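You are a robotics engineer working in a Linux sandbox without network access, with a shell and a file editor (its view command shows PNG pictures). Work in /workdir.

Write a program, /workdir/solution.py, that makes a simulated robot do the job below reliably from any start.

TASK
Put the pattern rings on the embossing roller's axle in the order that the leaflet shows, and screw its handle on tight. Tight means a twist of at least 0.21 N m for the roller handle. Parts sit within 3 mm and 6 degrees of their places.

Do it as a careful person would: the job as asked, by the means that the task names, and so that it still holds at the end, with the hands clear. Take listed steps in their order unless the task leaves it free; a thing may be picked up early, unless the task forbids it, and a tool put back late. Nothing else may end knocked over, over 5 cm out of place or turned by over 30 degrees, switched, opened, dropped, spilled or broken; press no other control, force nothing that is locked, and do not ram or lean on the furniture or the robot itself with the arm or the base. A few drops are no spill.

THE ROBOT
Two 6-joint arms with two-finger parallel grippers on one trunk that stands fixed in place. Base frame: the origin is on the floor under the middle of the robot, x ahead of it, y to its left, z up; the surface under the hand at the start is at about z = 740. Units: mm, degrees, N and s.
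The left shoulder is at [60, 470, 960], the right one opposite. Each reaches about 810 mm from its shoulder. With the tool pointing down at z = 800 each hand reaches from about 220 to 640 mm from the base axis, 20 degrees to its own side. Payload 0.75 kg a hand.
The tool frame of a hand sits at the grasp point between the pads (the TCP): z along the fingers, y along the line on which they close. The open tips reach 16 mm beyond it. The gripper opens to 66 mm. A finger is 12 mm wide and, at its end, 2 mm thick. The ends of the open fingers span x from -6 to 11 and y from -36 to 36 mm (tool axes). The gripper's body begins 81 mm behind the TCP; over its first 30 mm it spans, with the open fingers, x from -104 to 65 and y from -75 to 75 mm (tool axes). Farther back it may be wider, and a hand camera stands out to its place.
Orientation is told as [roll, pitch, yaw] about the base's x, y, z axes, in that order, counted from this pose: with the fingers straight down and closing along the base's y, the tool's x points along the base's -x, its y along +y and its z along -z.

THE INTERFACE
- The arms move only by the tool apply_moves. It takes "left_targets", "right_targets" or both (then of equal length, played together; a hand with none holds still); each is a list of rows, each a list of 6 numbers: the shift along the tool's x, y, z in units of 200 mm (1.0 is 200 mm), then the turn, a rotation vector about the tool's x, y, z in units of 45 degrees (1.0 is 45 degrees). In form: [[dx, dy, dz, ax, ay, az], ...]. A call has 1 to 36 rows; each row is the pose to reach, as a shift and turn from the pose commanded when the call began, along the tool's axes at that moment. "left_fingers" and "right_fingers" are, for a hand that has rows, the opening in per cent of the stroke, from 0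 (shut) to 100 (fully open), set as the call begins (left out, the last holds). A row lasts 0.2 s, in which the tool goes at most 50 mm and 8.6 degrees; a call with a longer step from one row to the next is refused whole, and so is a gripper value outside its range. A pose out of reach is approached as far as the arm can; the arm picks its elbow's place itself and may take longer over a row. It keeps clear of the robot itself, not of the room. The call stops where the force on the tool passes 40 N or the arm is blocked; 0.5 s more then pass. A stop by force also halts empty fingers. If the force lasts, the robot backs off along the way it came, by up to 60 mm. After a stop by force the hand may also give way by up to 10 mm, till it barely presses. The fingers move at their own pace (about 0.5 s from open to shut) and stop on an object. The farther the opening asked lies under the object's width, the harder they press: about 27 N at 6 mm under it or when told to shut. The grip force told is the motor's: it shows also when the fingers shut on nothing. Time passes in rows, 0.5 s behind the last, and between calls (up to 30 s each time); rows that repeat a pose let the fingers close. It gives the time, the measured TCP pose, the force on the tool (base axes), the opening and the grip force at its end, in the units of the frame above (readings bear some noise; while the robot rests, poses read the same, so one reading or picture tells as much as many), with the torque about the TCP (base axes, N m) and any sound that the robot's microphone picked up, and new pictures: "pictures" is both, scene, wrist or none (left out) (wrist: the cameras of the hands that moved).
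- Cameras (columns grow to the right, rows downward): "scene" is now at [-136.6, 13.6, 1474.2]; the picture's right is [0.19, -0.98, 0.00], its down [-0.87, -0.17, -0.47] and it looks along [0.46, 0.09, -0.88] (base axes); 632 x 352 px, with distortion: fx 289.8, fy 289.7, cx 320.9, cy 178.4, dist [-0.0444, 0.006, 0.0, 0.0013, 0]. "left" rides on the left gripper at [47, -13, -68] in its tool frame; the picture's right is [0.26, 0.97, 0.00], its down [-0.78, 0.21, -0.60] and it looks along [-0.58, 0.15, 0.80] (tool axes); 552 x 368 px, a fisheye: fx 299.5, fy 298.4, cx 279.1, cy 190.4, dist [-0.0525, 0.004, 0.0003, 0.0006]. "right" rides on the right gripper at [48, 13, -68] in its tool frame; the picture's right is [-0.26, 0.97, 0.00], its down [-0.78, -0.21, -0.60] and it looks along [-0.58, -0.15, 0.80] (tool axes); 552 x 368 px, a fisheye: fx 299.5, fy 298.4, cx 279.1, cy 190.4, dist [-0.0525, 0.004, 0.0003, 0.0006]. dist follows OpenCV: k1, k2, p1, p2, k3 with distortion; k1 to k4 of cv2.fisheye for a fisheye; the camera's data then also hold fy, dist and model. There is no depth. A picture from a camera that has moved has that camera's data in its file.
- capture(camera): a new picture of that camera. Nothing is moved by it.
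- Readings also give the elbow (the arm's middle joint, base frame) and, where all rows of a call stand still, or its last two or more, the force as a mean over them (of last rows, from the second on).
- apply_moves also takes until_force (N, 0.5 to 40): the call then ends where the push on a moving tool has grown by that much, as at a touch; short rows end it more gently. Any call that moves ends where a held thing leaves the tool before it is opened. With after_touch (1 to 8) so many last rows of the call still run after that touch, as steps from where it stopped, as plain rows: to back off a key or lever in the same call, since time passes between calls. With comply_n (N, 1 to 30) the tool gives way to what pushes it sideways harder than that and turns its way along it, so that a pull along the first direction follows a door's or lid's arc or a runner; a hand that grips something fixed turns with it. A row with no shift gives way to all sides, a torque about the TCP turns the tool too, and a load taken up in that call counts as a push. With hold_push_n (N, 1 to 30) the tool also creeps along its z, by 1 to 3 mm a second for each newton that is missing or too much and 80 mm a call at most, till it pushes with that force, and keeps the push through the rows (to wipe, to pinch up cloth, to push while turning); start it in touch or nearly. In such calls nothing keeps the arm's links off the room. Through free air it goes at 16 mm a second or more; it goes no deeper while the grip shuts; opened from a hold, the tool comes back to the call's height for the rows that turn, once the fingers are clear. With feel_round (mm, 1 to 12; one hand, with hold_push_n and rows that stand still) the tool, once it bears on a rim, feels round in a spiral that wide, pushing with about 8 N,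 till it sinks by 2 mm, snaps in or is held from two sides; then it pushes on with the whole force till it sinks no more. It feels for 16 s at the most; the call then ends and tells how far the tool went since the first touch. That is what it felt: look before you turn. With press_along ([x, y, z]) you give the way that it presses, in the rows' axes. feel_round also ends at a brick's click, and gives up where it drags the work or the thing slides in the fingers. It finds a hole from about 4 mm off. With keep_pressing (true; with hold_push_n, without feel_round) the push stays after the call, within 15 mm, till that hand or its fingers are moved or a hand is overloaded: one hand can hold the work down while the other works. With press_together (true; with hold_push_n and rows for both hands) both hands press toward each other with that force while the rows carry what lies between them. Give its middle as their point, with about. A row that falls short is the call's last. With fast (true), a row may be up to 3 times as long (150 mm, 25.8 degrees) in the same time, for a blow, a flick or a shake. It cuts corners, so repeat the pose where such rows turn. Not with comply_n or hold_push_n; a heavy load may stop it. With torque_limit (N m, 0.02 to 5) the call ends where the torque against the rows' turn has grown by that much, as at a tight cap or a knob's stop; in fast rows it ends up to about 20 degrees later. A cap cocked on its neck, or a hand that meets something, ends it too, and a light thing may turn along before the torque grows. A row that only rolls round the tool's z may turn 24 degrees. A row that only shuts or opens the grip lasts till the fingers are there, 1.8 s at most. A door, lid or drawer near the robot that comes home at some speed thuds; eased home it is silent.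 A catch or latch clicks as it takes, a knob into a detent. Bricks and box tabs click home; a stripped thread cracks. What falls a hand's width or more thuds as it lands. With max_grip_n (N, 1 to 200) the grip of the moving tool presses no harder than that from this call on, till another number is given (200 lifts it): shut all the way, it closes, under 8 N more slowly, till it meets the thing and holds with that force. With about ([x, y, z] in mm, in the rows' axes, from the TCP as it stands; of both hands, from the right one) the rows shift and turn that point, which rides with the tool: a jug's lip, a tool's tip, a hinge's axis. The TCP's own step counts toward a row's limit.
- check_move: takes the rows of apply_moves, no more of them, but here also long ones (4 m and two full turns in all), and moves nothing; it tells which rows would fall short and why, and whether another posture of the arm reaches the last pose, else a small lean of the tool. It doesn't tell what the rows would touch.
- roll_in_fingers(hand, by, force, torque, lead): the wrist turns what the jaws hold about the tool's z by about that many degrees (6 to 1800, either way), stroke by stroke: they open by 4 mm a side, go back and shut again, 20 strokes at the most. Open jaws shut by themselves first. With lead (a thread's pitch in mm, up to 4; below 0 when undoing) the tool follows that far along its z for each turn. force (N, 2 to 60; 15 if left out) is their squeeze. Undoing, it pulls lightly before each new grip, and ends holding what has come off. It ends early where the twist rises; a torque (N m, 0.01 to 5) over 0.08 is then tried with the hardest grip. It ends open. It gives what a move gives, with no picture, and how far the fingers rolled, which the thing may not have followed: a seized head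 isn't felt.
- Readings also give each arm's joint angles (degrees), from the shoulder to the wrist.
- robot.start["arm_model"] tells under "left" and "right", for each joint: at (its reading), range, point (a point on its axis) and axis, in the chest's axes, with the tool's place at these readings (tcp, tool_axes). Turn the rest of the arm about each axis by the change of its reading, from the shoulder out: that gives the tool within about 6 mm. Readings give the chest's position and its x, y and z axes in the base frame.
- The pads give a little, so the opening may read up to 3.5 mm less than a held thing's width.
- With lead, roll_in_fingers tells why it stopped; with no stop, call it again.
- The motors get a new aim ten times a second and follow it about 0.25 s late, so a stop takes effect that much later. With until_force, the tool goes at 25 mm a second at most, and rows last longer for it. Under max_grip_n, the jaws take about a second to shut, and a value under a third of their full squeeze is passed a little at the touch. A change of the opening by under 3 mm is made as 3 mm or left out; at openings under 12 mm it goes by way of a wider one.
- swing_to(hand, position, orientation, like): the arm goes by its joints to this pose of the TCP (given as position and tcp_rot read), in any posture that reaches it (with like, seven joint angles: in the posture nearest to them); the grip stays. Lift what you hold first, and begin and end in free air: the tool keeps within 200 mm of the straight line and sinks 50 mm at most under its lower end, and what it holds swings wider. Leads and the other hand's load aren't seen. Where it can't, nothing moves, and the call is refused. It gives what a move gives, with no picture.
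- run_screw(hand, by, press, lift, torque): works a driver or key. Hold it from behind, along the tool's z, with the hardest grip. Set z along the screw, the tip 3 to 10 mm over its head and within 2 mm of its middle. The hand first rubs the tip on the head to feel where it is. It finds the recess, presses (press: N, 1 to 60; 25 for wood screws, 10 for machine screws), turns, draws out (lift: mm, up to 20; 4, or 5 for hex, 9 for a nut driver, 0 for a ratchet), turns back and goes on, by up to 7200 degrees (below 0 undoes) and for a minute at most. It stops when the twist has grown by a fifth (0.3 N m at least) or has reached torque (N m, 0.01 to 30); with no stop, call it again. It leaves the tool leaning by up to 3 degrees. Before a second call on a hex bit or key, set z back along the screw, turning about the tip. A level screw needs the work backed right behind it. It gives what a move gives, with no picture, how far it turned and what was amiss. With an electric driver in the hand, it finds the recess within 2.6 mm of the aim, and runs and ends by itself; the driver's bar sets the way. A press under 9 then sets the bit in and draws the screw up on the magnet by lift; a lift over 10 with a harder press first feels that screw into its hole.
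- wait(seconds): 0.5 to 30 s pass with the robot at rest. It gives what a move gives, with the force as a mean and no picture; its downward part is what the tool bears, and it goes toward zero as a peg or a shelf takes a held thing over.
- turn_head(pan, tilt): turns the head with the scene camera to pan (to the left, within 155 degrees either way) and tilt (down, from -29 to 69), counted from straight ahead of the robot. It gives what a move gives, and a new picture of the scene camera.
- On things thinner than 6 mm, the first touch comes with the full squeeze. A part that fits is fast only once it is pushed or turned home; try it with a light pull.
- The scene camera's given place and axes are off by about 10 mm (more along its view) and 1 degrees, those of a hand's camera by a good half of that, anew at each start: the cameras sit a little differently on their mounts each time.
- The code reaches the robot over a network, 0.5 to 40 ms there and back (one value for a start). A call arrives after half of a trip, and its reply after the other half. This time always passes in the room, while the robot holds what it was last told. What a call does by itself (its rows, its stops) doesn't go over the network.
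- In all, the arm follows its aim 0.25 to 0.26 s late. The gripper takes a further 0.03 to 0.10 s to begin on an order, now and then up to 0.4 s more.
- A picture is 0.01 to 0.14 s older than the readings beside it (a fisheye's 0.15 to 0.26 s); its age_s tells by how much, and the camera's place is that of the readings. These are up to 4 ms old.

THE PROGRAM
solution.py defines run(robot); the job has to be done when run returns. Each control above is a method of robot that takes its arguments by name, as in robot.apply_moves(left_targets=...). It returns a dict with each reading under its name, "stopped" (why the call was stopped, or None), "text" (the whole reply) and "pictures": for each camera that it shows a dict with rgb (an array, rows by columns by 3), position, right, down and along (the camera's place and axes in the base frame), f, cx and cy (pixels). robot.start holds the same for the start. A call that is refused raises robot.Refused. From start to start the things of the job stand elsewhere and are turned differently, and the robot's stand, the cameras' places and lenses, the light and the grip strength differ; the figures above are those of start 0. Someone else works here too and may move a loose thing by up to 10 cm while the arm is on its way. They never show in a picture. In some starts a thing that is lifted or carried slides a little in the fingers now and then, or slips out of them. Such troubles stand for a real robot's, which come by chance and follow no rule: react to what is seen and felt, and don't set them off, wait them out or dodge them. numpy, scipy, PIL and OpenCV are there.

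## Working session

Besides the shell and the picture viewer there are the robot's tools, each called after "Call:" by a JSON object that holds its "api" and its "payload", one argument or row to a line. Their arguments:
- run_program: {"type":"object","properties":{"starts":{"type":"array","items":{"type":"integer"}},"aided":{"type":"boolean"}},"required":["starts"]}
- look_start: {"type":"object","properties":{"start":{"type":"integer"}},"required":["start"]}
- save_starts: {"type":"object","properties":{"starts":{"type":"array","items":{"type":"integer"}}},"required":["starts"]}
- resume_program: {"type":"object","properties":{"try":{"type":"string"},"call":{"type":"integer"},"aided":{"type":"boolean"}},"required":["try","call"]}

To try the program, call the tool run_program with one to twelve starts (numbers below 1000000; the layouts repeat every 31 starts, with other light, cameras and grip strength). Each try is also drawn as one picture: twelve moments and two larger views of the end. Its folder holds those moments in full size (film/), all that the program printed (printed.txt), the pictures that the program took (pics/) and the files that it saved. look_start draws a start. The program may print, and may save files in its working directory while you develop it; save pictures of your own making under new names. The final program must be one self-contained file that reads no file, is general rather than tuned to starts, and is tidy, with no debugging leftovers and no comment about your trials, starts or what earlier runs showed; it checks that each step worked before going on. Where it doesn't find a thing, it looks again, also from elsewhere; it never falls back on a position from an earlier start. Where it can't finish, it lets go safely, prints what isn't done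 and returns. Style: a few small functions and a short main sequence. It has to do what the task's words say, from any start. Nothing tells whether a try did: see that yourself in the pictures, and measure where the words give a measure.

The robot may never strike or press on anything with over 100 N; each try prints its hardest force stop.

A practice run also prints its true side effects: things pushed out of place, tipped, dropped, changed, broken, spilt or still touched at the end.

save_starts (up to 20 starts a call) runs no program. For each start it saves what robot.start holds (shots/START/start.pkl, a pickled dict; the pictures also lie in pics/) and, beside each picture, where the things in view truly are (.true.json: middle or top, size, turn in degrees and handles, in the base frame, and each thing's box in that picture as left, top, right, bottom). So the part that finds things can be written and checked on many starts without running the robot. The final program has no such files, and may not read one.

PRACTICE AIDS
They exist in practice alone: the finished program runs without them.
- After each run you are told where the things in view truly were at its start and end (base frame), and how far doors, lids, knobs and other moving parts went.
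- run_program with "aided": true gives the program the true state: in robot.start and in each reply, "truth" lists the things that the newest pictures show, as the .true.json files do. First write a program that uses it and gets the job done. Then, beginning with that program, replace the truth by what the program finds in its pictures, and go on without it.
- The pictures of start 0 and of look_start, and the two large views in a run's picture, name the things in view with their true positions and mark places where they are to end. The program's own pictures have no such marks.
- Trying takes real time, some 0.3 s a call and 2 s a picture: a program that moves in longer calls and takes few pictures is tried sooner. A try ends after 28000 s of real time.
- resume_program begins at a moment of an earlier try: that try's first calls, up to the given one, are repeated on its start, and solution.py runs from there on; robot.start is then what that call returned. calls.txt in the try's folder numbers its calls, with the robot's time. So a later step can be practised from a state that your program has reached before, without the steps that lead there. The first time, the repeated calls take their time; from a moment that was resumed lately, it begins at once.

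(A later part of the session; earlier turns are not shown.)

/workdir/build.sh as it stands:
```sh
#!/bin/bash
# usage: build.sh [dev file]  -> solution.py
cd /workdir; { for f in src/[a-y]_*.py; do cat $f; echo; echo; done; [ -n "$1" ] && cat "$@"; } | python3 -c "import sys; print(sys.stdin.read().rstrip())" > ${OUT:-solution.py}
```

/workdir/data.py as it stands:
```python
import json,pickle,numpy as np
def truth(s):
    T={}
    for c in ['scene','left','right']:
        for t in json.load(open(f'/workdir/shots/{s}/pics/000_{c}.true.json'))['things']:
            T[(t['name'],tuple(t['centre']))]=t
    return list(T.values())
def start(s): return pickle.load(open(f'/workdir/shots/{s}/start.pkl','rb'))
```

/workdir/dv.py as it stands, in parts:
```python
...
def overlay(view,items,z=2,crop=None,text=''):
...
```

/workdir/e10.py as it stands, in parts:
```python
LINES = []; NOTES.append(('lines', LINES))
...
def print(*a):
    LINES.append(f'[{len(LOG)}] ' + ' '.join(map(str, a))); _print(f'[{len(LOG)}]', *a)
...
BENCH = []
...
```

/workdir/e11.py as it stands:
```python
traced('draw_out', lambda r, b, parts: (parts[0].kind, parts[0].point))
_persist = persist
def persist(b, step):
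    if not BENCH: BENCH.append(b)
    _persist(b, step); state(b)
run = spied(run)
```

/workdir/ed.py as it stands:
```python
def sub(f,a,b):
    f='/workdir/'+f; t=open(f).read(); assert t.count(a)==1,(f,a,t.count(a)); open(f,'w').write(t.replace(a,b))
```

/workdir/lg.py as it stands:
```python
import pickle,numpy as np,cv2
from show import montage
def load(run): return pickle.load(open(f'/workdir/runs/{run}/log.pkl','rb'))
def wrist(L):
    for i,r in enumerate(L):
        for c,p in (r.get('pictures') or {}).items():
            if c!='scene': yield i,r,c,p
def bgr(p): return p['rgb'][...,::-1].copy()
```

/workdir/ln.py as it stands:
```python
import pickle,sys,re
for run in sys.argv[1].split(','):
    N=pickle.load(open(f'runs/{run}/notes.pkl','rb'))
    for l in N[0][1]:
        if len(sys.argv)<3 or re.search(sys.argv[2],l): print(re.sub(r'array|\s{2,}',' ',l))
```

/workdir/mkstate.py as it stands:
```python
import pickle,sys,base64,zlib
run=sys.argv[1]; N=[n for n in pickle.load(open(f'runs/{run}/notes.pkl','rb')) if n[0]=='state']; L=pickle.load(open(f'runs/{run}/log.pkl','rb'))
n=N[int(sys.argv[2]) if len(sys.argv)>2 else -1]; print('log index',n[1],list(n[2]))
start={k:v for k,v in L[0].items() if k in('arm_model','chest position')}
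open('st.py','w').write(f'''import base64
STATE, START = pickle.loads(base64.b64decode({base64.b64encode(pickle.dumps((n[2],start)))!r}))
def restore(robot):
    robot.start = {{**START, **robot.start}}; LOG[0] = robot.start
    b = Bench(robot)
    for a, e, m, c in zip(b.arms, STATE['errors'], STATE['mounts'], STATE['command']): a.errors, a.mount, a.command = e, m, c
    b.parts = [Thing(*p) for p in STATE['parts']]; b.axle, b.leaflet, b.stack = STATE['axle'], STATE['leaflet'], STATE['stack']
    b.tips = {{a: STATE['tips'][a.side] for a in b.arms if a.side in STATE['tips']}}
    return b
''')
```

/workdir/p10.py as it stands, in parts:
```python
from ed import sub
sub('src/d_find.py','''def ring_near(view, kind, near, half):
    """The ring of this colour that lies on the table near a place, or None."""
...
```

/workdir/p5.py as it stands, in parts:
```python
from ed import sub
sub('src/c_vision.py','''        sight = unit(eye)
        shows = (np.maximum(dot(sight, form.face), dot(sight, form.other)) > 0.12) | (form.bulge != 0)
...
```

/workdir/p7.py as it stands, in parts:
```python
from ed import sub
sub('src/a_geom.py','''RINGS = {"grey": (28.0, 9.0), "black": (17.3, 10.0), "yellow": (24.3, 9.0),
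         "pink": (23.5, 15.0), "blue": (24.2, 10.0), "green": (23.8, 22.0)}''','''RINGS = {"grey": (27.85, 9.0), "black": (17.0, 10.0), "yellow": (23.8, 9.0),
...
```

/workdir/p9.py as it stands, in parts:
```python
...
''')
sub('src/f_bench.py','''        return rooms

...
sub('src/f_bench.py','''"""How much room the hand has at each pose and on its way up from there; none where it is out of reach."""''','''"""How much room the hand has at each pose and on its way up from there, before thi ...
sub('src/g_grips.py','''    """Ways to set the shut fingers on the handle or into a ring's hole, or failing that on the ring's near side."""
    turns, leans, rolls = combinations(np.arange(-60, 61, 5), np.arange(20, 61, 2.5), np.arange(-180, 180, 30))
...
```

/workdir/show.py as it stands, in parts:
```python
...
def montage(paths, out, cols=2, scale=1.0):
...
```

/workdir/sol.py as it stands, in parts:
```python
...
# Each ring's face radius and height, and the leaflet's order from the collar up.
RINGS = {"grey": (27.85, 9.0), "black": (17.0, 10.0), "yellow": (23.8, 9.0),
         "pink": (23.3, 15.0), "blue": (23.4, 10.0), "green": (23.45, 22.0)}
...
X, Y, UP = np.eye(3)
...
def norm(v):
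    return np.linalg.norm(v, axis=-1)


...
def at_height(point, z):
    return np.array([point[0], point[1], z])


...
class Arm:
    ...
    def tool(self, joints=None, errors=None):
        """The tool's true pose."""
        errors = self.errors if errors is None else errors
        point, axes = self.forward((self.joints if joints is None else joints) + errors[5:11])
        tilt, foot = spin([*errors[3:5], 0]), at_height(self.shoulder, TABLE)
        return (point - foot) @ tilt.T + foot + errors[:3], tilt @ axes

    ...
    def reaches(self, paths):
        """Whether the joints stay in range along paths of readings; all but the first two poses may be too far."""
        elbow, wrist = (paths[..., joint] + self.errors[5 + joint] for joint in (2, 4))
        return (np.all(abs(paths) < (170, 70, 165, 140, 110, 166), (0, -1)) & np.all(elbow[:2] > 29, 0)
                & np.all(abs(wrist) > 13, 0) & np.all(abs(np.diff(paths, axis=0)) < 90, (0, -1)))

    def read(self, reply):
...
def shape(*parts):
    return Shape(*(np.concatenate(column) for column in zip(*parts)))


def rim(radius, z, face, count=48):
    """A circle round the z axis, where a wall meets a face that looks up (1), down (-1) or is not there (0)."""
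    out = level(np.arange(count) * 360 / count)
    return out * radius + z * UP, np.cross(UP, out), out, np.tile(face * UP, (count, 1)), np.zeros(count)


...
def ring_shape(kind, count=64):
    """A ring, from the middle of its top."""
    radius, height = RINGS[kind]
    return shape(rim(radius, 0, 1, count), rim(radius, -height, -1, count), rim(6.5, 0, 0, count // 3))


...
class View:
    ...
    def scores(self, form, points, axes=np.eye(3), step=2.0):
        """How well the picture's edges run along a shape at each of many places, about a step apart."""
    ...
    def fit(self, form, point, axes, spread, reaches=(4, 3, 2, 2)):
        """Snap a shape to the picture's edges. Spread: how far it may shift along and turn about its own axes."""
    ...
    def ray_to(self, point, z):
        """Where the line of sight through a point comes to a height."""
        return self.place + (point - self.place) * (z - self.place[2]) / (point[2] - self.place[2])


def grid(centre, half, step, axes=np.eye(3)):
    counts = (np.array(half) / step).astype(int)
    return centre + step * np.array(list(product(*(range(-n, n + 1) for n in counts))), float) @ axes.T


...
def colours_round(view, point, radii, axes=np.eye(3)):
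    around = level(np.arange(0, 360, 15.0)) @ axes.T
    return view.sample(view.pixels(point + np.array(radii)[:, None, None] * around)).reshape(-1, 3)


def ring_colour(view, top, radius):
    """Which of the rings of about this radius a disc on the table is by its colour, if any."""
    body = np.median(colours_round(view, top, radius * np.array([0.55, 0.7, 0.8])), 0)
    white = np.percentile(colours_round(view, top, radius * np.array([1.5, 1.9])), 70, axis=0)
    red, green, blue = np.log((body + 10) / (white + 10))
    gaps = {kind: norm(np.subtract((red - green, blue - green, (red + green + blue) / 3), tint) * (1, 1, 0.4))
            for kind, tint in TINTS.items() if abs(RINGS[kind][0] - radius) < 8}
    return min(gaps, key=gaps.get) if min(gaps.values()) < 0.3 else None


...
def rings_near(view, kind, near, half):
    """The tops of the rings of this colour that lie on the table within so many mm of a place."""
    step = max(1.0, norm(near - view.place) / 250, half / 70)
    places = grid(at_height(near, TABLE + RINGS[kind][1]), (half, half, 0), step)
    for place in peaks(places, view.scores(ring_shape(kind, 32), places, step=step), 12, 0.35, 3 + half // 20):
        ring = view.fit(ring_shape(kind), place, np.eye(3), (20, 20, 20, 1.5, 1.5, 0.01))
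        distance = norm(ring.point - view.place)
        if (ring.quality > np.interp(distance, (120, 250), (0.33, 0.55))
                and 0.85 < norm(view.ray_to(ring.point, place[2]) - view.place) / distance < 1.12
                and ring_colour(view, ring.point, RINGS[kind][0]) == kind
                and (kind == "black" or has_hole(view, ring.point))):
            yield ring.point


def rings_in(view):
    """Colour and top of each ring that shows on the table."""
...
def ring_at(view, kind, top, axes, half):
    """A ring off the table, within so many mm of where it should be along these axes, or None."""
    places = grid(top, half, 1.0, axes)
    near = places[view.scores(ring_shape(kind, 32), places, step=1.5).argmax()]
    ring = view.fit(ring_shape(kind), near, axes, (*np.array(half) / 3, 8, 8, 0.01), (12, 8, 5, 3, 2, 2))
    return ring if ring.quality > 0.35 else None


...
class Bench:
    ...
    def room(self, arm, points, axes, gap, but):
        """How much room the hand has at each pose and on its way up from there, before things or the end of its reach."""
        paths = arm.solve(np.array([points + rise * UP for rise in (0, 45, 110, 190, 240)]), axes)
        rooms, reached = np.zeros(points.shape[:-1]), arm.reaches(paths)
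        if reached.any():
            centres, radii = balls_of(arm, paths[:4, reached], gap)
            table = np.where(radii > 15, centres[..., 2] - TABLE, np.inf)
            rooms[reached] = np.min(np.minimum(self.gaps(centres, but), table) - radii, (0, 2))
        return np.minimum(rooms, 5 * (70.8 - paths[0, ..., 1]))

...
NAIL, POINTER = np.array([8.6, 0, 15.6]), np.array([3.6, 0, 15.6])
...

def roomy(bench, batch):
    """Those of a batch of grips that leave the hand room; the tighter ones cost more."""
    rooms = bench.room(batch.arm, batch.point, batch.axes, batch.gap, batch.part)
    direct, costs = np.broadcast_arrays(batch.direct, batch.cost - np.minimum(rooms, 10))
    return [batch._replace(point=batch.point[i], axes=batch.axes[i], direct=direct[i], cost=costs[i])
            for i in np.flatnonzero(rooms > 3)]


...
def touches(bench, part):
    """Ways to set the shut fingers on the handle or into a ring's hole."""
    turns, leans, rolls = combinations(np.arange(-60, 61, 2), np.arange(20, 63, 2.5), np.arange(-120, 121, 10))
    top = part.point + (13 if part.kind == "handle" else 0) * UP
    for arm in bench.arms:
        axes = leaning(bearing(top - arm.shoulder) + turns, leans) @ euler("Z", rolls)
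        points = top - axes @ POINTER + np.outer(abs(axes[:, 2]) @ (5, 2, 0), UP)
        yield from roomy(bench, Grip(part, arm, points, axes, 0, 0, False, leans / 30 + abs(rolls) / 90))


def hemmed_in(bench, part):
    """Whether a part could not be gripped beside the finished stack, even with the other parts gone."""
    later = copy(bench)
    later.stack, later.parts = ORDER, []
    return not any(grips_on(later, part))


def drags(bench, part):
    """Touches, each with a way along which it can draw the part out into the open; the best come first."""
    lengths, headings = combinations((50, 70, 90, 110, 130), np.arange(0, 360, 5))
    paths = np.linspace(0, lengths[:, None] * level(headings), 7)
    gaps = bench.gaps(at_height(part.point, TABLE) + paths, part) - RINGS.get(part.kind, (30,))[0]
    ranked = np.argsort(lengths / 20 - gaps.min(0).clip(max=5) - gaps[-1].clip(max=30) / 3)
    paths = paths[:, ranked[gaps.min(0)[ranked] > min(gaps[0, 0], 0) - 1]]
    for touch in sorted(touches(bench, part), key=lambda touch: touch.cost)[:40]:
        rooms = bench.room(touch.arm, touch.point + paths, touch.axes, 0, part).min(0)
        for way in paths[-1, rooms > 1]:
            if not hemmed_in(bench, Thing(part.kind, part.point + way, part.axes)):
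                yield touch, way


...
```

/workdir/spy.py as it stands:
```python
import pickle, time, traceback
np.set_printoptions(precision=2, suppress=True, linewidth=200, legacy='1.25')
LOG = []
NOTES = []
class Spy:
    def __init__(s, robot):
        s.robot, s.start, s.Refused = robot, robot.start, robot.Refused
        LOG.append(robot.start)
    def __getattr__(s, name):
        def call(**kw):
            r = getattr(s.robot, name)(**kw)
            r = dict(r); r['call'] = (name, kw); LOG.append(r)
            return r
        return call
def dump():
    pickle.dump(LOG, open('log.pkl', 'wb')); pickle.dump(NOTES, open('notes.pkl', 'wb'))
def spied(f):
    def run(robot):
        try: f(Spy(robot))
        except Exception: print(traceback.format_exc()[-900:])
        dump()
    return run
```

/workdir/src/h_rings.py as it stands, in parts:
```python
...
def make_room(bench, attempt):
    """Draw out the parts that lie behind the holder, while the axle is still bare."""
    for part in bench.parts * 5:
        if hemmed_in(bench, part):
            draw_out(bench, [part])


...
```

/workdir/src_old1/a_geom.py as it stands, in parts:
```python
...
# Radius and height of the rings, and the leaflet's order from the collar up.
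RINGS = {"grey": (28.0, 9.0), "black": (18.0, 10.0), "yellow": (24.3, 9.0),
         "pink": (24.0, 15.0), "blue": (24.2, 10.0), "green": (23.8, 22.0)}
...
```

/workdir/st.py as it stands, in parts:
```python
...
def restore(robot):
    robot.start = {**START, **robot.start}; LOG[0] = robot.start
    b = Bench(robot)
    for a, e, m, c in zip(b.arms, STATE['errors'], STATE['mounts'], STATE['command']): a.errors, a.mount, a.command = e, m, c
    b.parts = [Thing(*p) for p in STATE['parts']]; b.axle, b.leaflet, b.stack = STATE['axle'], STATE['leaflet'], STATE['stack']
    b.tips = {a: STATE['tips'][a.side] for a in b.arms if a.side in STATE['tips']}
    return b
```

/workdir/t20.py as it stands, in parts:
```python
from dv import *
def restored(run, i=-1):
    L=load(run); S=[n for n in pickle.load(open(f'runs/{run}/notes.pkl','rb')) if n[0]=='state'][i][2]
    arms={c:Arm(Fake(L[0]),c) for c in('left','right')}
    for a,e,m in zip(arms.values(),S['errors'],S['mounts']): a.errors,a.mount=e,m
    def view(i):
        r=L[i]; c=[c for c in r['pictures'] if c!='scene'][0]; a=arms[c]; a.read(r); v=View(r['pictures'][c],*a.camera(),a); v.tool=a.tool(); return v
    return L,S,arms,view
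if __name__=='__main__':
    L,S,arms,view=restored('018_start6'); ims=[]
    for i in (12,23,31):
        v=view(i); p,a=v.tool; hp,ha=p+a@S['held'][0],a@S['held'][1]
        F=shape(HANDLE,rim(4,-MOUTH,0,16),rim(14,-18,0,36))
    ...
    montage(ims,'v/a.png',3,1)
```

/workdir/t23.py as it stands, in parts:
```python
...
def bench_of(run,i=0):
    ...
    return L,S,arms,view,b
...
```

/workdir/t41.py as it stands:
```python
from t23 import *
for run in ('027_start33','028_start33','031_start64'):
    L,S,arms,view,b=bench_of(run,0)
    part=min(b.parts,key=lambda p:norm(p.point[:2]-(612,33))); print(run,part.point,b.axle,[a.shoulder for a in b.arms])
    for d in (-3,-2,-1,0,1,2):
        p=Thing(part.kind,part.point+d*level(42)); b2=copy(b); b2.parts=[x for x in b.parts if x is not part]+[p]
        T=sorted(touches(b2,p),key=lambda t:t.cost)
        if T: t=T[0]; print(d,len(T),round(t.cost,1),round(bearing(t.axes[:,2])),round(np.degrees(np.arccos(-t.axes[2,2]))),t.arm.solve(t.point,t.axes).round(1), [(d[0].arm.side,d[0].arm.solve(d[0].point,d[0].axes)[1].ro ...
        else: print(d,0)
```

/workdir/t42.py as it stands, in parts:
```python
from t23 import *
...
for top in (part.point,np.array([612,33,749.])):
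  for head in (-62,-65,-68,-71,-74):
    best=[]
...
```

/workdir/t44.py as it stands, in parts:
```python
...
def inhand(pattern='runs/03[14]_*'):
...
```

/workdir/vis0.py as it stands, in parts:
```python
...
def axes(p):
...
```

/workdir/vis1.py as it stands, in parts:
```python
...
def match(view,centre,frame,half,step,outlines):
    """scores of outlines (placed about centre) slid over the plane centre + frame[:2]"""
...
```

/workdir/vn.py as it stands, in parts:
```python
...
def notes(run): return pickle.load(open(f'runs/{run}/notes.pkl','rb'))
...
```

```bash
cd /workdir; cat > t45.py <<'E'
from t23 import *
D=[x for x in pickle.load(open('/tmp/inhand.pkl','rb')) if x['kind']=='black']
def torus(R,z,face,r,count):
    p,a,f,o,b=rim(R,z,face,count); return [(p,a,f,o,b+s*r) for s in (-1,1)]
def model(R,r,count=64,hole=6.5):
    return shape(*torus(R-r,-r,1,r,count),*torus(R-r,r-10,-1,r,count),rim(hole,0,0,count//3))
def at(view,F,F2,top,axes,half=(10,2,8)):
    places = grid(top, half, 1.0, axes)
    near = places[view.scores(F2, places, step=1.5).argmax()]
    return view.fit(F, near, axes, (*np.array(half) / 3, 8, 8, 0.01), (12, 8, 5, 3, 2, 2))
if __name__=='__main__':
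  for name,F,F2 in [('old',ring_shape('black'),ring_shape('black',32))]+[(f'{R} {r}',model(R,r),model(R,r,32)) for R,r in ((18,2),(17.7,2),(17.5,1.5),(18,3))]:
    M=[at(x['view'],F,F2,x['top'],x['ax']) for x in D]; o=np.array([(m.point-x['top'])@x['ax'] for m,x in zip(M,D)]); q=np.array([m.quality for m in M]); t=np.array([m.axes[:,2]@x['ax'] for m,x in zip(M,D)])[:,:2]*57
    print(name,'med',np.median(o,0).round(1),'sd',o.std(0).round(1),'q',q.min().round(2),np.median(q).round(2),'tilt',t.mean(0).round(1),t.std(0).round(1),[(x['run'][-2:],x['i'],oo.round(1).tolist()) for x,oo in zip(D,o) if abs(oo[0]-np.median(o[:,0]))>3])
  F=model(18,2); ims=[]
  for x in [x for x in D if x['run'][-2:] in('67','85','62','70','73')][:12]:
    m=at(x['view'],F,model(18,2,32),x['top'],x['ax']); ims.append(overlay(x['view'],[(F,m.point,m.axes)],1.5,(m.point,130,100),f"{x['run']} {x['i']}"))
  montage(ims,'v/a.png',4,1)
E
python3 t45.py
```

```text
old med [0.6 0.4 0.5] sd [3.3 1.1 1.9] q 0.33 0.47 tilt [-1.5  0.1] [1.1 1.7] [('85', 89, [4.3, 0.3, -0.8]), ('85', 279, [-2.7, 1.2, 1.5]), ('67', 89, [11.1, -0.2, -3.0]), ('67', 179, [12.4, -0.6, -7.7]), ('67', 276, [8.9, 0.4, -4.6])]
18 2 med [0.1 0.7 1.2] sd [1.  1.2 0.7] q 0.64 0.73 tilt [ 0.2 -0. ] [0.5 0.3] []
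17.7 2 med [-1.   0.7  1.8] sd [1.  1.2 0.6] q 0.65 0.73 tilt [ 0.4 -0. ] [0.6 0.3] [('67', 89, [2.0, 0.6, 2.7])]
17.5 1.5 med [-1.2  0.7  1.9] sd [1.1 1.2 0.6] q 0.67 0.75 tilt [ 1. -0.] [0.6 0.3] [('67', 89, [1.8, 0.6, 2.8])]
18 3 med [-1.2  0.7  1.8] sd [1.1 1.2 0.7] q 0.6 0.7 tilt [-0.6 -0. ] [0.6 0.3] []
```

View /workdir/v/a.png

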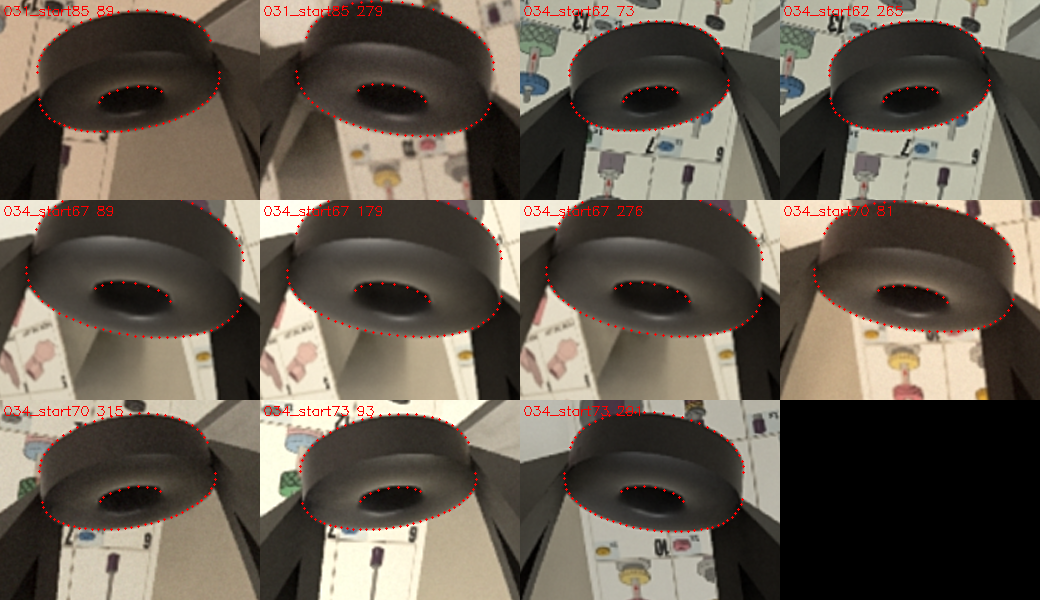

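```bash
cd /workdir; cat > t46.py <<'E'
from t23 import *
import glob,re
dev=[]
for d in sorted(glob.glob('runs/03[14]_*')):
    run=d.split('/')[1]; L,S,arms,view=restored(run,0); lines=pickle.load(open(d+'/notes.pkl','rb'))[0][1]
    for l in lines:
        m=re.match(r"\[(\d+)-(\d+)\] dab \('(\w+)'",l)
        if not m or m[3]=='handle': continue
        j=int(m[2])-1; side=[k for k in L[j]['call'][1] if k.endswith('targets')][0][:-8]; P=lambda k: np.array(L[k][side+'_position']); a=arms[side]
        def T(k): a.read(L[k]); return a.tool()[0]
        p0=T(j-1); k=j+1; out=[]
        while k<len(L) and side+'_fingers' not in L[k]['call'][1]: out.append(norm((T(k)-p0)[:2])); k+=1
        dev.append((round(max(out),1),round(out[-1],1),len(out),round(norm((T(j)-p0)[:2]),1),run,m[3],j))
for x in sorted(dev)[-10:]: print(x)
print(np.percentile([x[0] for x in dev],[50,90]))
E
python3 t46.py; cat > t47.py <<'E'
from t23 import *
import glob,sol
tot=0
for d in sorted(glob.glob('runs/034_*'))[:8]:
    run=d.split('/')[1]; L,S,arms,view=restored(run,0); P=[p for k,p,a in S['parts'] if k=='black']; n=0; rs=[]; false=0
    for i,r,c,p in wrist(L):
        if i>33: break
        v=view(i)
        for k,t in rings_in(v):
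            if k=='black':
                g=min(norm(v.ray_to(t,750)-q) for q in P)
                if g<10: n+=1; rs.append(norm(t-v.place)/norm(v.ray_to(t,750)-v.place))
                else: false+=1
    print(run[-2:],n,false,np.mean(rs).round(3),np.std(rs).round(3),end=' | ')
E
python3 t47.py; python3 - <<'E'
from ed import sub
sub('src/c_vision.py','''def rim(radius, z, face, count=48):''','''def rim(radius, z, face, count=48, bulge=0.0):''')
sub('src/c_vision.py','''np.tile(face * UP, (count, 1)), np.zeros(count)''','''np.tile(face * UP, (count, 1)), np.full(count, bulge)''')
sub('src/c_vision.py','''    """A ring, from the middle of its top."""
    radius, height = RINGS[kind]
    return shape(rim(radius, 0, 1, count), rim(radius, -height, -1, count), rim(6.5, 0, 0, count // 3))
''','''    """A ring, from the middle of its top. The black one is rounded, so its edges show only against the background."""
    (radius, height), bulges = RINGS[kind], (-1.8, 1.8) if kind == "black" else (0,)
    rims = [rim(radius - abs(bulge), z - face * abs(bulge), face, count, bulge)
            for (z, face), bulge in product(((0, 1), (-height, -1)), bulges)]
    return shape(*rims, rim(6.5, 0, 0, count // 3))
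''')
sub('src/a_geom.py','"black": (17.0, 10.0)','"black": (18.0, 10.0)')
E
OUT=sol.py ./build.sh; echo; python3 t47.py
```

```text
(2.3, 1.8, 5, 1.7, '034_start62', 'green', 178)
(2.4, 2.4, 2, 1.1, '034_start63', 'black', 326)
(2.7, 1.2, 4, 1.3, '034_start70', 'black', 318)
(2.7, 2.3, 6, 3.1, '034_start67', 'grey', 59)
(2.7, 2.3, 7, 2.1, '034_start70', 'black', 87)
(2.7, 2.4, 7, 2.5, '034_start70', 'pink', 151)
(3.2, 1.4, 3, 0.3, '034_start70', 'pink', 268)
(4.1, 0.6, 11, 1.0, '034_start70', 'blue', 181)
(4.8, 4.1, 30, 1.6, '034_start67', 'black', 181)
(6.4, 2.0, 20, 1.3, '034_start67', 'black', 94)
[1.2 2. ]
62 21 9 0.983 0.023 | 63 21 3 0.989 0.02 | 65 17 2 1.018 0.023 | 67 20 8 0.988 0.024 | 68 21 6 0.983 0.022 | 69 17 2 0.999 0.029 | 70 24 2 0.987 0.021 | 71 24 4 0.986 0.02 | 
62 23 8 1.009 0.01 | 63 22 7 1.016 0.011 | 65 18 4 1.039 0.014 | 67 21 15 1.015 0.012 | 68 21 8 1.011 0.011 | 69 21 4 1.022 0.024 | 70 24 6 1.014 0.011 | 71 24 11 1.011 0.01 | 
```

```bash
cd /workdir; sed -i 's/"black": (18.0, 10.0)/"black": (17.9, 10.0)/' src/a_geom.py; OUT=sol.py ./build.sh; cat > t48.py <<'E'
from t23 import *
import glob,sol
ims=[]; T=[]; F=[]
for run in ('034_start67','034_start71','034_start62','034_start68'):
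    L,S,arms,view=restored(run,0); P=[p for k,p,a in S['parts'] if k=='black']
    for i,r,c,p in wrist(L):
        if i>33: break
        v=view(i)
        for k,t in rings_in(v):
            if k=='black':
                g=min(norm(v.ray_to(t,750)-q) for q in P); m=v.fit(ring_shape(k),t,np.eye(3),(20,20,20,1.5,1.5,.01),(2,2))
                out=colours_round(v,t,(22,25)).mean(1); body=np.median(colours_round(v,t,(10,13)).mean(1)); share=(out>1.4*body).mean()
                (T if g<10 else F).append((round(m.quality,2),round(share,2)))
                if g>=10: ims.append(overlay(v,[(ring_shape(k),t,np.eye(3))],2,(t,45,40),f'{m.quality:.2f} {share:.2f}'))
print(sorted(T)[:12],sorted(T,key=lambda t:t[1])[:8]); print(sorted(F)[-12:]); montage(ims[:40],'v/a.png',8,1)
E
python3 t48.py
```

```text
[(0.68, 0.35), (0.68, 0.35), (0.69, 0.48), (0.75, 0.96), (0.76, 0.65), (0.76, 0.88), (0.78, 0.81), (0.79, 0.58), (0.79, 0.58), (0.8, 0.79), (0.87, 0.79), (0.88, 0.77)] [(0.68, 0.35), (0.68, 0.35), (0.69, 0.48), (0.79, 0.58), (0.79, 0.58), (0.76, 0.65), (0.97, 0.75), (0.91, 0.75)]
[(0.68, 0.67), (0.68, 0.75), (0.68, 0.77), (0.68, 0.85), (0.7, 0.17), (0.7, 0.44), (0.7, 0.56), (0.7, 0.71), (0.73, 0.33), (0.73, 0.5), (0.76, 0.02), (0.76, 0.48)]
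```

View /workdir/v/a.png

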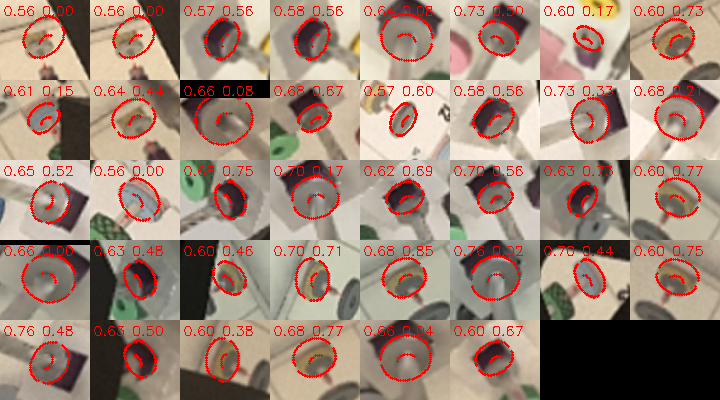

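```bash
cd /workdir; python3 - <<'E'
from ed import sub
sub('src/d_find.py','''    """Which of the rings of about this radius a disc on the table is by its colour, if any."""''','''    """Which of the rings' colours a disc has, if any. A wide dark disc is a grey ring in shadow."""''')
sub('src/d_find.py','if abs(RINGS[kind][0] - radius) < 8}','if kind != "black" or radius < 26}')
sub('src/d_find.py','''        if (ring.quality > np.interp(distance, (120, 250), (0.33, 0.55))
''','''        if (ring.quality > np.interp(distance, (120, 250), (0.33, 0.55)) + 0.13 * (kind == "black")
''')
E
OUT=sol.py ./build.sh; python3 t47.py; echo; cat > t49.py <<'E'
from t23 import *
import glob,re,sol
res=[];st=[]
for d in sorted(glob.glob('runs/03[14]_*')):
    run=d.split('/')[1]; L,S,arms,view=restored(run,0); N=pickle.load(open(d+'/notes.pkl','rb')); lines=N[0][1]; R={n[1]:n for n in N if n[0]=='ring'}
    for k,l in enumerate(lines):
        m=re.match(r"\[(\d+)-(\d+)\] pick_up \('black'.*shift', array",l)
        if m:
            i=max(j for j in range(int(m[1]),int(m[2])) if L[j].get('pictures')); v=view(i); p,a=v.tool; near=at_height(p+a@NAIL,750)
            t=next(rings_near(v,'black',near,12),None)
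            if t is None: res.append((0,run,i))
            else:
                q=v.fit(ring_shape('black'),t,np.eye(3),(20,20,20,1.5,1.5,.01),(2,2)).quality; res.append((round(q,2),round(norm(t-v.place)/norm(v.ray_to(t,750)-v.place),3)))
        m=re.match(r"\[(\d+)-\d+\] ring_at \('black', \(array\(\[([^\]]*)\]",l)
        if m and 'on_stack True' in lines[k+1]:
            i=int(m[1])-1; v=view(i); top=R[i][5][0][1]-np.array([float(x) for x in m[2].split(',')]); r=ring_at(v,'black',top,np.eye(3),(.5,.5,25))
            st.append(r and (round(r.quality,2),round((r.point-top)[2],1),ring_colour(v,r.point,18)))
print(sorted(res)); print(st)
E
python3 t49.py
```

```text
62 21 0 1.004 0.012 | 63 22 0 1.011 0.012 | 65 18 0 1.035 0.015 | 67 21 0 1.011 0.012 | 68 21 0 1.006 0.012 | 69 18 0 1.022 0.022 | 70 24 0 1.009 0.012 | 71 24 0 1.007 0.01 | 
[(0.72, 0.975), (0.78, 0.974), (0.78, 0.975), (0.81, 0.964), (0.81, 0.975), (0.81, 0.985), (0.81, 0.989), (0.82, 0.957), (0.82, 0.972), (0.82, 0.973), (0.82, 0.978), (0.82, 0.98), (0.83, 0.973), (0.83, 0.981), (0.83, 0.988), (0.84, 0.962), (0.84, 0.97), (0.84, 0.975), (0.84, 0.977), (0.84, 0.978), (0.84, 0.985), (0.84, 0.985), (0.84, 0.987), (0.84, 0.987), (0.84, 0.993), (0.85, 0.969), (0.85, 0.971), (0.85, 0.972), (0.85, 0.976), (0.85, 0.979), (0.85, 0.991), (0.86, 0.973), (0.86, 0.975), (0.86, 0.976), (0.86, 0.988), (0.87, 0.979)]
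[(0.57, 0.3, 'black'), (0.7, -0.6, 'black'), (0.62, 0.8, 'black'), (0.72, 0.6, 'black'), (0.74, 0.8, 'black'), (0.68, 0.0, 'black'), (0.75, -0.3, 'black'), (0.65, 0.1, 'black'), (0.64, 0.9, 'black'), (0.71, 0.5, 'black'), (0.53, -0.3, 'black'), (0.65, 0.4, 'black'), (0.68, -0.2, 'black'), (0.73, -0.4, 'black'), (0.69, 0.6, 'black'), (0.71, 0.5, 'black'), (0.71, 0.9, 'black'), (0.69, 0.5, 'black'), (0.71, 0.5, 'black'), (0.73, 0.1, 'black'), (0.71, -0.4, 'black'), (0.68, 1.0, 'black'), (0.59, 1.6, 'black'), (0.66, 1.6, 'black'), (0.69, 0.6, 'black'), (0.71, 0.3, 'black'), (0.76, 0.2, 'black'), (0.75, 0.9, 'black'), (0.71, 0.4, 'black'), (0.74, 0.8, 'black'), (0.75, 1.2, 'black'), (0.76, 0.9, 'black'), (0.71, 0.6, 'black'), (0.7, 0.3, 'black')]
```

```bash
cd /workdir; sed -i 's/"black": (17.9, 10.0)/"black": (18.0, 10.0)/' src/a_geom.py; OUT=sol.py ./build.sh; python3 ln.py 034_start95 draw_out | cut -c1-100 | head -8; sed -i "s/for run in ('027_start33','028_start33','031_start64')/for run in ('034_start95',)/" t41.py; python3 t41.py; sed -i "s/031_start64/034_start95/; s/(-62,-65,-68,-71,-74)/(-68,-70,-72,-74,-76)/" t42.py; python3 t42.py | head -6; python3 -c "
from t23 import *
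L,S,arms,view,b=bench_of('034_start95',0); print(np.round(S['errors'],1))"
```

```text
[33-33] draw_out ('yellow',  ([611.22, 29.74, 749. ]))
[33-33] draw_out ('yellow',  ([611.22, 29.74, 749. ]))
[33-33] draw_out ('yellow',  ([611.22, 29.74, 749. ]))
[33-33] draw_out ('yellow',  ([611.22, 29.74, 749. ]))
[33-33] draw_out ('yellow',  ([611.22, 29.74, 749. ]))
[243-243] draw_out ('yellow',  ([611.22, 29.74, 749. ]))
[243-243] draw_out ('yellow',  ([611.22, 29.74, 749. ]))
[243-243] draw_out ('yellow',  ([611.22, 29.74, 749. ]))
034_start95 [611.22  29.74 749.  ] [540.   57.5 942. ] [array([ 60.1, 469.9, 960.1]), array([  60.1, -470.1,  960.1])]
-3 88 -3.6 42 53 [42.4 69.6 44.6 -0.1 13.7 40.8] [('right', 69.9, array([ 13., -48.,   0.]))]
-2 25 -2.4 50 55 [ 40.2  69.9  45.4  39.9  13.7 -54.3] [('right', 69.9, array([ 30., -63.,   0.]))]
-1 1 -0.9 -73 58 [ 28.6  69.   49.   70.4  38.2 -65.7] []
0 1 -1.7 -73 58 [ 28.5  69.1  48.9  70.3  38.2 -65.7] []
1 3 -2.0 -73 58 [ 28.5  69.1  48.8  70.3  38.3 -65.6] [('left', 69.8, array([30., 63.,  0.]))]
2 3 -2.3 -72 58 [ 28.4  69.2  48.7  70.2  38.3 -65.5] [('left', 69.9, array([30., 63.,  0.]))]
[677.5  47.5 740. ]
-68 [(-0.1, 60.0, -30, 66.8, 0, [0.0, -18.0, -58.0], [37.0, 21.0, -141.0]), (-0.0, 47.5, 15, 67.1, 0, [-0.0, -18.0, -58.0], [34.0, 16.0, -140.0])]
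-70 [(0.5, 57.5, -30, 67.6, 0, [-17.0, -57.0, -98.0], [10.0, 26.0, -88.0]), (0.5, 60.0, -30, 67.8, 0, [0.0, -18.0, -58.0], [39.0, 22.0, -141.0])]
-72 [(1.3, 60.0, -30, 68.9, 0, [0.0, -18.0, -58.0], [40.0, 23.0, -141.0]), (3.2, 57.5, -30, 68.7, 0, [-17.0, -57.0, -98.0], [12.0, 28.0, -88.0])]
-74 [(2.7, 55.0, -30, 69.9, 0, [-17.0, -57.0, -98.0], [15.0, 25.0, -86.0]), (4.5, 57.5, -30, 69.9, 0, [0.0, -18.0, -58.0], [43.0, 22.0, -139.0])]
-76 []
[[-0.8 -0.7  1.1 -0.1  0.1 -0.4  0.  -0.1  1.5  0.1  0.5 -3.  -3.5  1.7 -0.  -0.  -0. ]
 [-2.9 -2.   1.4  0.   0.1 -0.4 -0.2  0.4  0.7 -0.7 -1.7 -4.8  4.1  9.8 -0.   0.6  0.4]]
```

```bash
cd /workdir; python3 - <<'E'
from ed import sub
sub('src/f_bench.py','rooms, reached = np.zeros(points.shape[:-1]), arm.reaches(paths)','rooms, reached = np.full(points.shape[:-1], -np.inf), arm.reaches(paths)')
sub('src/g_grips.py','''def roomy(bench, batch):''','''def roomy(bench, batch, least=3):''')
sub('src/g_grips.py','np.flatnonzero(rooms > 3)','np.flatnonzero(rooms > least)')
sub('src/g_grips.py','False, leans / 30 + abs(rolls) / 90))','False, leans / 30 + abs(rolls) / 90), 0)')
sub('src/g_grips.py','''    for touch in sorted(touches(bench, part), key=lambda touch: touch.cost)[:40]:
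        rooms = bench.room(touch.arm, touch.point + paths, touch.axes, 0, part).min(0)
        for way in paths[-1, rooms > 1]:
''','''    candidates = sorted(touches(bench, part), key=lambda touch: touch.cost)
    for touch in candidates[::1 + len(candidates) // 100]:
        rooms = bench.room(touch.arm, touch.point + paths, touch.axes, 0, part)
        for way in paths[-1, rooms.min(0) > np.minimum(rooms[0], 3) - 1.5]:
''')
E
OUT=sol.py ./build.sh; sed -i "s/for run in ('034_start95',)/for run in ('034_start95','027_start33','028_start33','031_start64')/; s/(-3,-2,-1,0,1,2)/(-2,-1,0,1)/; s/d\[1\].round())/d[1].round(),round(b2.room(d[0].arm,d[0].point[None],d[0].axes,0,p)[0],1),round(bearing(d[0].axes[:,2])))/" t41.py; time python3 t41.py
```

```text
034_start95 [611.22  29.74 749.  ] [540.   57.5 942. ] [array([ 60.1, 469.9, 960.1]), array([  60.1, -470.1,  960.1])]
-2 45 -2.4 50 55 [ 40.2  69.9  45.4  39.9  13.7 -54.3] [('right', 69.9, array([ 30., -63.,   0.]), 4.4, 50)]
-1 16 -0.9 -73 58 [ 28.6  69.   49.   70.4  38.2 -65.7] [('left', 69.7, array([12., 69.,  0.]), 1.6, -73)]
0 23 -1.7 -73 58 [ 28.5  69.1  48.9  70.3  38.2 -65.7] [('left', 69.7, array([30., 63.,  0.]), 2.8, -69)]
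1 30 -2.0 -73 58 [ 28.5  69.1  48.8  70.3  38.3 -65.6] [('left', 69.8, array([30., 63.,  0.]), 3.4, -69)]
027_start33 [612.95  28.97 749.  ] [540.   57.5 942. ] [array([ 60.1, 470.1, 959.8]), array([  60.1, -469.9,  959.8])]
-2 111 -3.0 42 52 [42.4 69.8 44.1 -0.6 14.1 31.5] [('right', 69.9, array([ 30., -63.,   0.]), 4.5, 50)]
-1 35 -1.3 46 53 [  41.7   69.9   44.8   16.    13.9 -137.6] [('left', 69.4, array([30., 63.,  0.]), 3.7, -69)]
0 38 -1.8 -69 40 [  32.4   69.5   39.    32.4   42.8 -156.6] [('left', 69.5, array([30., 63.,  0.]), 4.3, -69)]
1 47 -2.6 -73 58 [ 28.5  68.8  49.3  70.4  38.  -66. ] [('left', 69.5, array([30., 63.,  0.]), 4.9, -69)]
028_start33 [612.29  29.32 749.  ] [540.   57.5 942. ] [array([ 60.1, 470.1, 959.8]), array([  60.1, -469.9,  959.8])]
-2 160 -3.5 50 55 [ 40.1  69.7  45.7  40.3  13.7 -34.7] [('right', 69.7, array([ 30., -63.,   0.]), 5.4, 50)]
-1 54 -2.5 50 55 [ 40.3  69.9  45.3  39.3  13.7 -63.6] [('right', 69.9, array([ 30., -63.,   0.]), 4.5, 50)]
0 40 -2.0 -75 58 [ 28.1  69.9  47.   68.8  40.5 -65.5] [('left', 69.3, array([30., 63.,  0.]), 3.7, -69)]
1 47 -2.5 -73 58 [ 28.4  68.7  49.6  70.6  38.  -66.4] [('left', 69.3, array([30., 63.,  0.]), 4.3, -69)]
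031_start64 [613.08  32.18 749.  ] [540.  60. 942.] [array([ 60.1, 470. , 960.2]), array([  60.1, -470. ,  960.2])]
-2 181 -3.9 42 53 [42.4 69.6 44.6 -0.4 13.8 40. ] [('right', 69.8, array([ 13., -48.,   0.]), 5.1, 52)]
-1 112 -2.8 50 55 [ 40.2  69.9  45.4  39.5  13.7 -55. ] [('right', 69.9, array([ 30., -63.,   0.]), 4.7, 50)]
0 50 -2.5 -74 58 [ 28.1  69.9  47.2  68.9  40.3 -65.1] [('left', 69.2, array([30., 63.,  0.]), 4.2, -68)]
1 60 -2.9 -72 58 [ 28.5  68.6  49.8  70.8  37.8 -66. ] [('left', 69.2, array([30., 63.,  0.]), 4.8, -68)]
real	0m53.476s
user	0m46.558s
sys	0m5.896s
```

```bash
cd /workdir; python3 mkstate.py 034_start95 0; cat > e22.py <<'E'
@spied
def run(robot):
    b = restore(robot); BENCH.append(b)
    make_room(b, 0)
    print(LINES[-6:], [(p.kind, p.point) for p in b.parts if hemmed_in(b, p)])
E
./build.sh spy.py e10.py st.py e22.py
```

```text
log index 32 ['errors', 'mounts', 'command', 'parts', 'axle', 'leaflet', 'tips', 'stack']
```

Call:
{"api": "resume_program", "payload": {
  "try": "034_start95",
  "call": 32
}}

```text
start 95: the program ran to its end; ended at 118 s after 18 calls; force stops 0; side effects: none; picture: runs/035_start95/film.png
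truly, at the start (base frame, mm): guide ring middle [335.0, 230.0, 744.0], turned 3.0 degrees; spacer ring middle [454.0, 26.0, 745.0], turned -38.0 degrees; fluted ring middle [612.0, 33.0, 744.0], turned 95.0 degrees; ribbed ring middle [328.0, 71.0, 747.0], turned -81.0 degrees; beaded ring middle [587.0, 265.0, 745.0], turned -21.0 degrees; quilted ring middle [569.0, 164.0, 751.0], turned -80.0 degrees; beaded ring middle [594.0, -84.0, 745.0], turned 64.0 degrees; ribbed ring middle [496.0, 250.0, 747.0], turned 166.0 degrees; fluted ring middle [414.0, 147.0, 744.0], turned -162.0 degrees; spacer ring middle [463.0, -92.0, 745.0], turned -27.0 degrees; guide ring middle [701.0, -226.0, 744.0], turned 16.0 degrees; roller handle middle [377.0, -175.0, 754.0], turned -10.0 degrees; roller axle middle [540.0, 60.0, 845.0], turned -90.0 degrees; pink macaron box inner wall middle [462.0, -338.0, 741.0], turned to 0.0 degrees (shut 90.0, open 0.0); pink macaron box right front ear middle [366.0, -391.0, 741.0], turned to -0.0 degrees (shut 90.0, open 0.0); pink macaron box wall top middle [462.0, -365.0, 741.0], turned to -0.0 degrees (shut 90.0, open 0.0)
truly, at the end (base frame, mm): guide ring middle [335.0, 230.0, 744.0], turned 3.0 degrees; spacer ring middle [454.0, 26.0, 745.0], turned -38.0 degrees; fluted ring middle [624.0, 128.0, 744.0], turned 95.0 degrees; ribbed ring middle [328.0, 71.0, 747.0], turned -81.0 degrees; beaded ring middle [587.0, 265.0, 745.0], turned -21.0 degrees; quilted ring middle [569.0, 164.0, 751.0], turned -80.0 degrees; beaded ring middle [594.0, -84.0, 745.0], turned 64.0 degrees; ribbed ring middle [496.0, 250.0, 747.0], turned 166.0 degrees; fluted ring middle [414.0, 147.0, 744.0], turned -162.0 degrees; spacer ring middle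 [463.0, -92.0, 745.0], turned -27.0 degrees; guide ring middle [701.0, -226.0, 744.0], turned 16.0 degrees; roller handle middle [377.0, -175.0, 754.0], turned -10.0 degrees; roller axle middle [540.0, 60.0, 845.0], turned -90.0 degrees; leaflet middle [773.0, 50.0, 873.0], turned -93.0 degrees; pink macaron box right front ear middle [366.0, -391.0, 741.0], turned to -0.0 degrees (shut 90.0, open 0.0); pink macaron box right side middle [366.0, -493.0, 741.0], turned to -0.0 degrees (shut 90.0, open 0.0)
truly, parts that move: pink macaron box inner wall turns from 90 (shut) to 0 (open) degrees: 0 at the start, 0 to 0 on the way, 0 at the end; pink macaron box right front ear turns from 90 (shut) to 0 (open) degrees: -0 at the start, -0 to -0 on the way, -0 at the end; pink macaron box wall top turns from 90 (shut) to 0 (open) degrees: -0 at the start, -0 to -0 on the way, -0 at the end; pink macaron box right side turns from 90 (shut) to 0 (open) degrees: -0 at the start, -0 to -0 on the way, -0 at the end; pink macaron box front wall turns from 90 (shut) to 0 (open) degrees: -0 at the start, -0 to -0 on the way, -0 at the end
[19] [] []
```

```bash
cd /workdir; python3 - <<'E'
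from dv import *
L=load('035_start95')
for i,r in enumerate(L[1:],1):
    print(i,r['call'][0],len(r['call'][1].get('left_targets',[])),r.get('left_position'),np.delete(r['left_joint angles'],2) if 'left_joint angles' in r else '',np.round(r['left_wrist_force']),r['stopped'])
print(pickle.load(open('runs/035_start95/notes.pkl','rb'))[0][1])
E
ls runs/035_start95/film
```

```text
1 apply_moves 0 [298.4, 401.1, 1050.1] [ 16.3 -21.  113.2  -0.2  87.8   0.4] [ 2. -0.  1.] None
2 apply_moves 17 [452.6, 218.7, 1023.9] [ 28.4   9.5  87.1  10.6  66.5 -68.1] [-8.  3. -2.] None
3 apply_moves 18 [592.8, 47.5, 993.4] [  32.4   53.2   26.3   22.6   67.8 -139.6] [ 4. -3.  3.] None
4 apply_moves 10 [604.4, 38.4, 790.7] [  32.5   66.4   38.9   30.5   45.3 -154.2] [-12.   8.   3.] None
5 apply_moves 1 [604.5, 38.3, 790.8] [  32.5   66.5   38.9   30.5   45.3 -154.2] [-11.   6.   3.] None
6 apply_moves 2 [604.3, 39.0, 764.8] [  32.5   69.    38.8   31.7   43.  -155.6] [-8.  5.  4.] None
7 apply_moves 2 [603.6, 39.0, 764.8] [  32.3   69.1   38.6   32.2   43.4 -156.2] [-10.   5.   4.] None
8 apply_moves 19 [629.7, 93.3, 759.4] [  26.3   68.2   41.9   37.4   44.7 -165.8] [ 1. -2.  0.] None
9 apply_moves 4 [628.4, 97.2, 786.7] [  26.3   65.    42.3   34.    47.9 -161.8] [ 8. -3. -5.] None
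10 apply_moves 1 [628.5, 97.1, 787.0] [  26.3   65.    42.3   34.    47.9 -161.8] [ 8. -4. -5.] None
11 apply_moves 10 [617.8, 103.4, 995.7] [  26.3   52.2   27.1   25.4   71.5 -145.4] [18. -8.  2.] None
12 apply_moves 23 [610.0, 94.2, 1001.3] [ 29.3  52.2  24.6  17.6  73.2 -34.7] [-6.  4. -4.] None
13 apply_moves 10 [626.0, 83.1, 794.3] [ 29.4  64.8  39.6  23.4  48.1 -46.4] [-10.   5.   3.] None
14 apply_moves 1 [626.1, 83.1, 794.3] [ 29.4  64.8  39.6  23.4  48.  -46.4] [-9.  5.  3.] None
15 apply_moves 2 [626.6, 84.1, 768.7] [ 29.3  67.8  38.6  24.3  46.5 -47.9] [-13.   7.   3.] None
16 apply_moves 19 [621.6, 128.6, 761.4] [ 25.5  60.7  54.9  31.7  39.5 -59.4] [12. -6. -3.] None
17 apply_moves 4 [622.5, 129.8, 792.9] [ 25.5  57.6  54.2  28.3  43.3 -55.3] [ 5. -3. -6.] None
18 apply_moves 1 [622.5, 129.8, 793.2] [ 25.5  57.6  54.2  28.3  43.3 -55.3] [ 5. -2. -5.] None
['[19] [] []']
00_0s.png
01_14s.png
02_22s.png
03_38s.png
04_48s.png
05_64s.png
06_72s.png
07_86s.png
08_91s.png
09_102s.png
10_110s.png
11_118s.png
```

```bash
cd /workdir; ./build.sh spy.py e10.py e11.py
```

```text
(no output)
```

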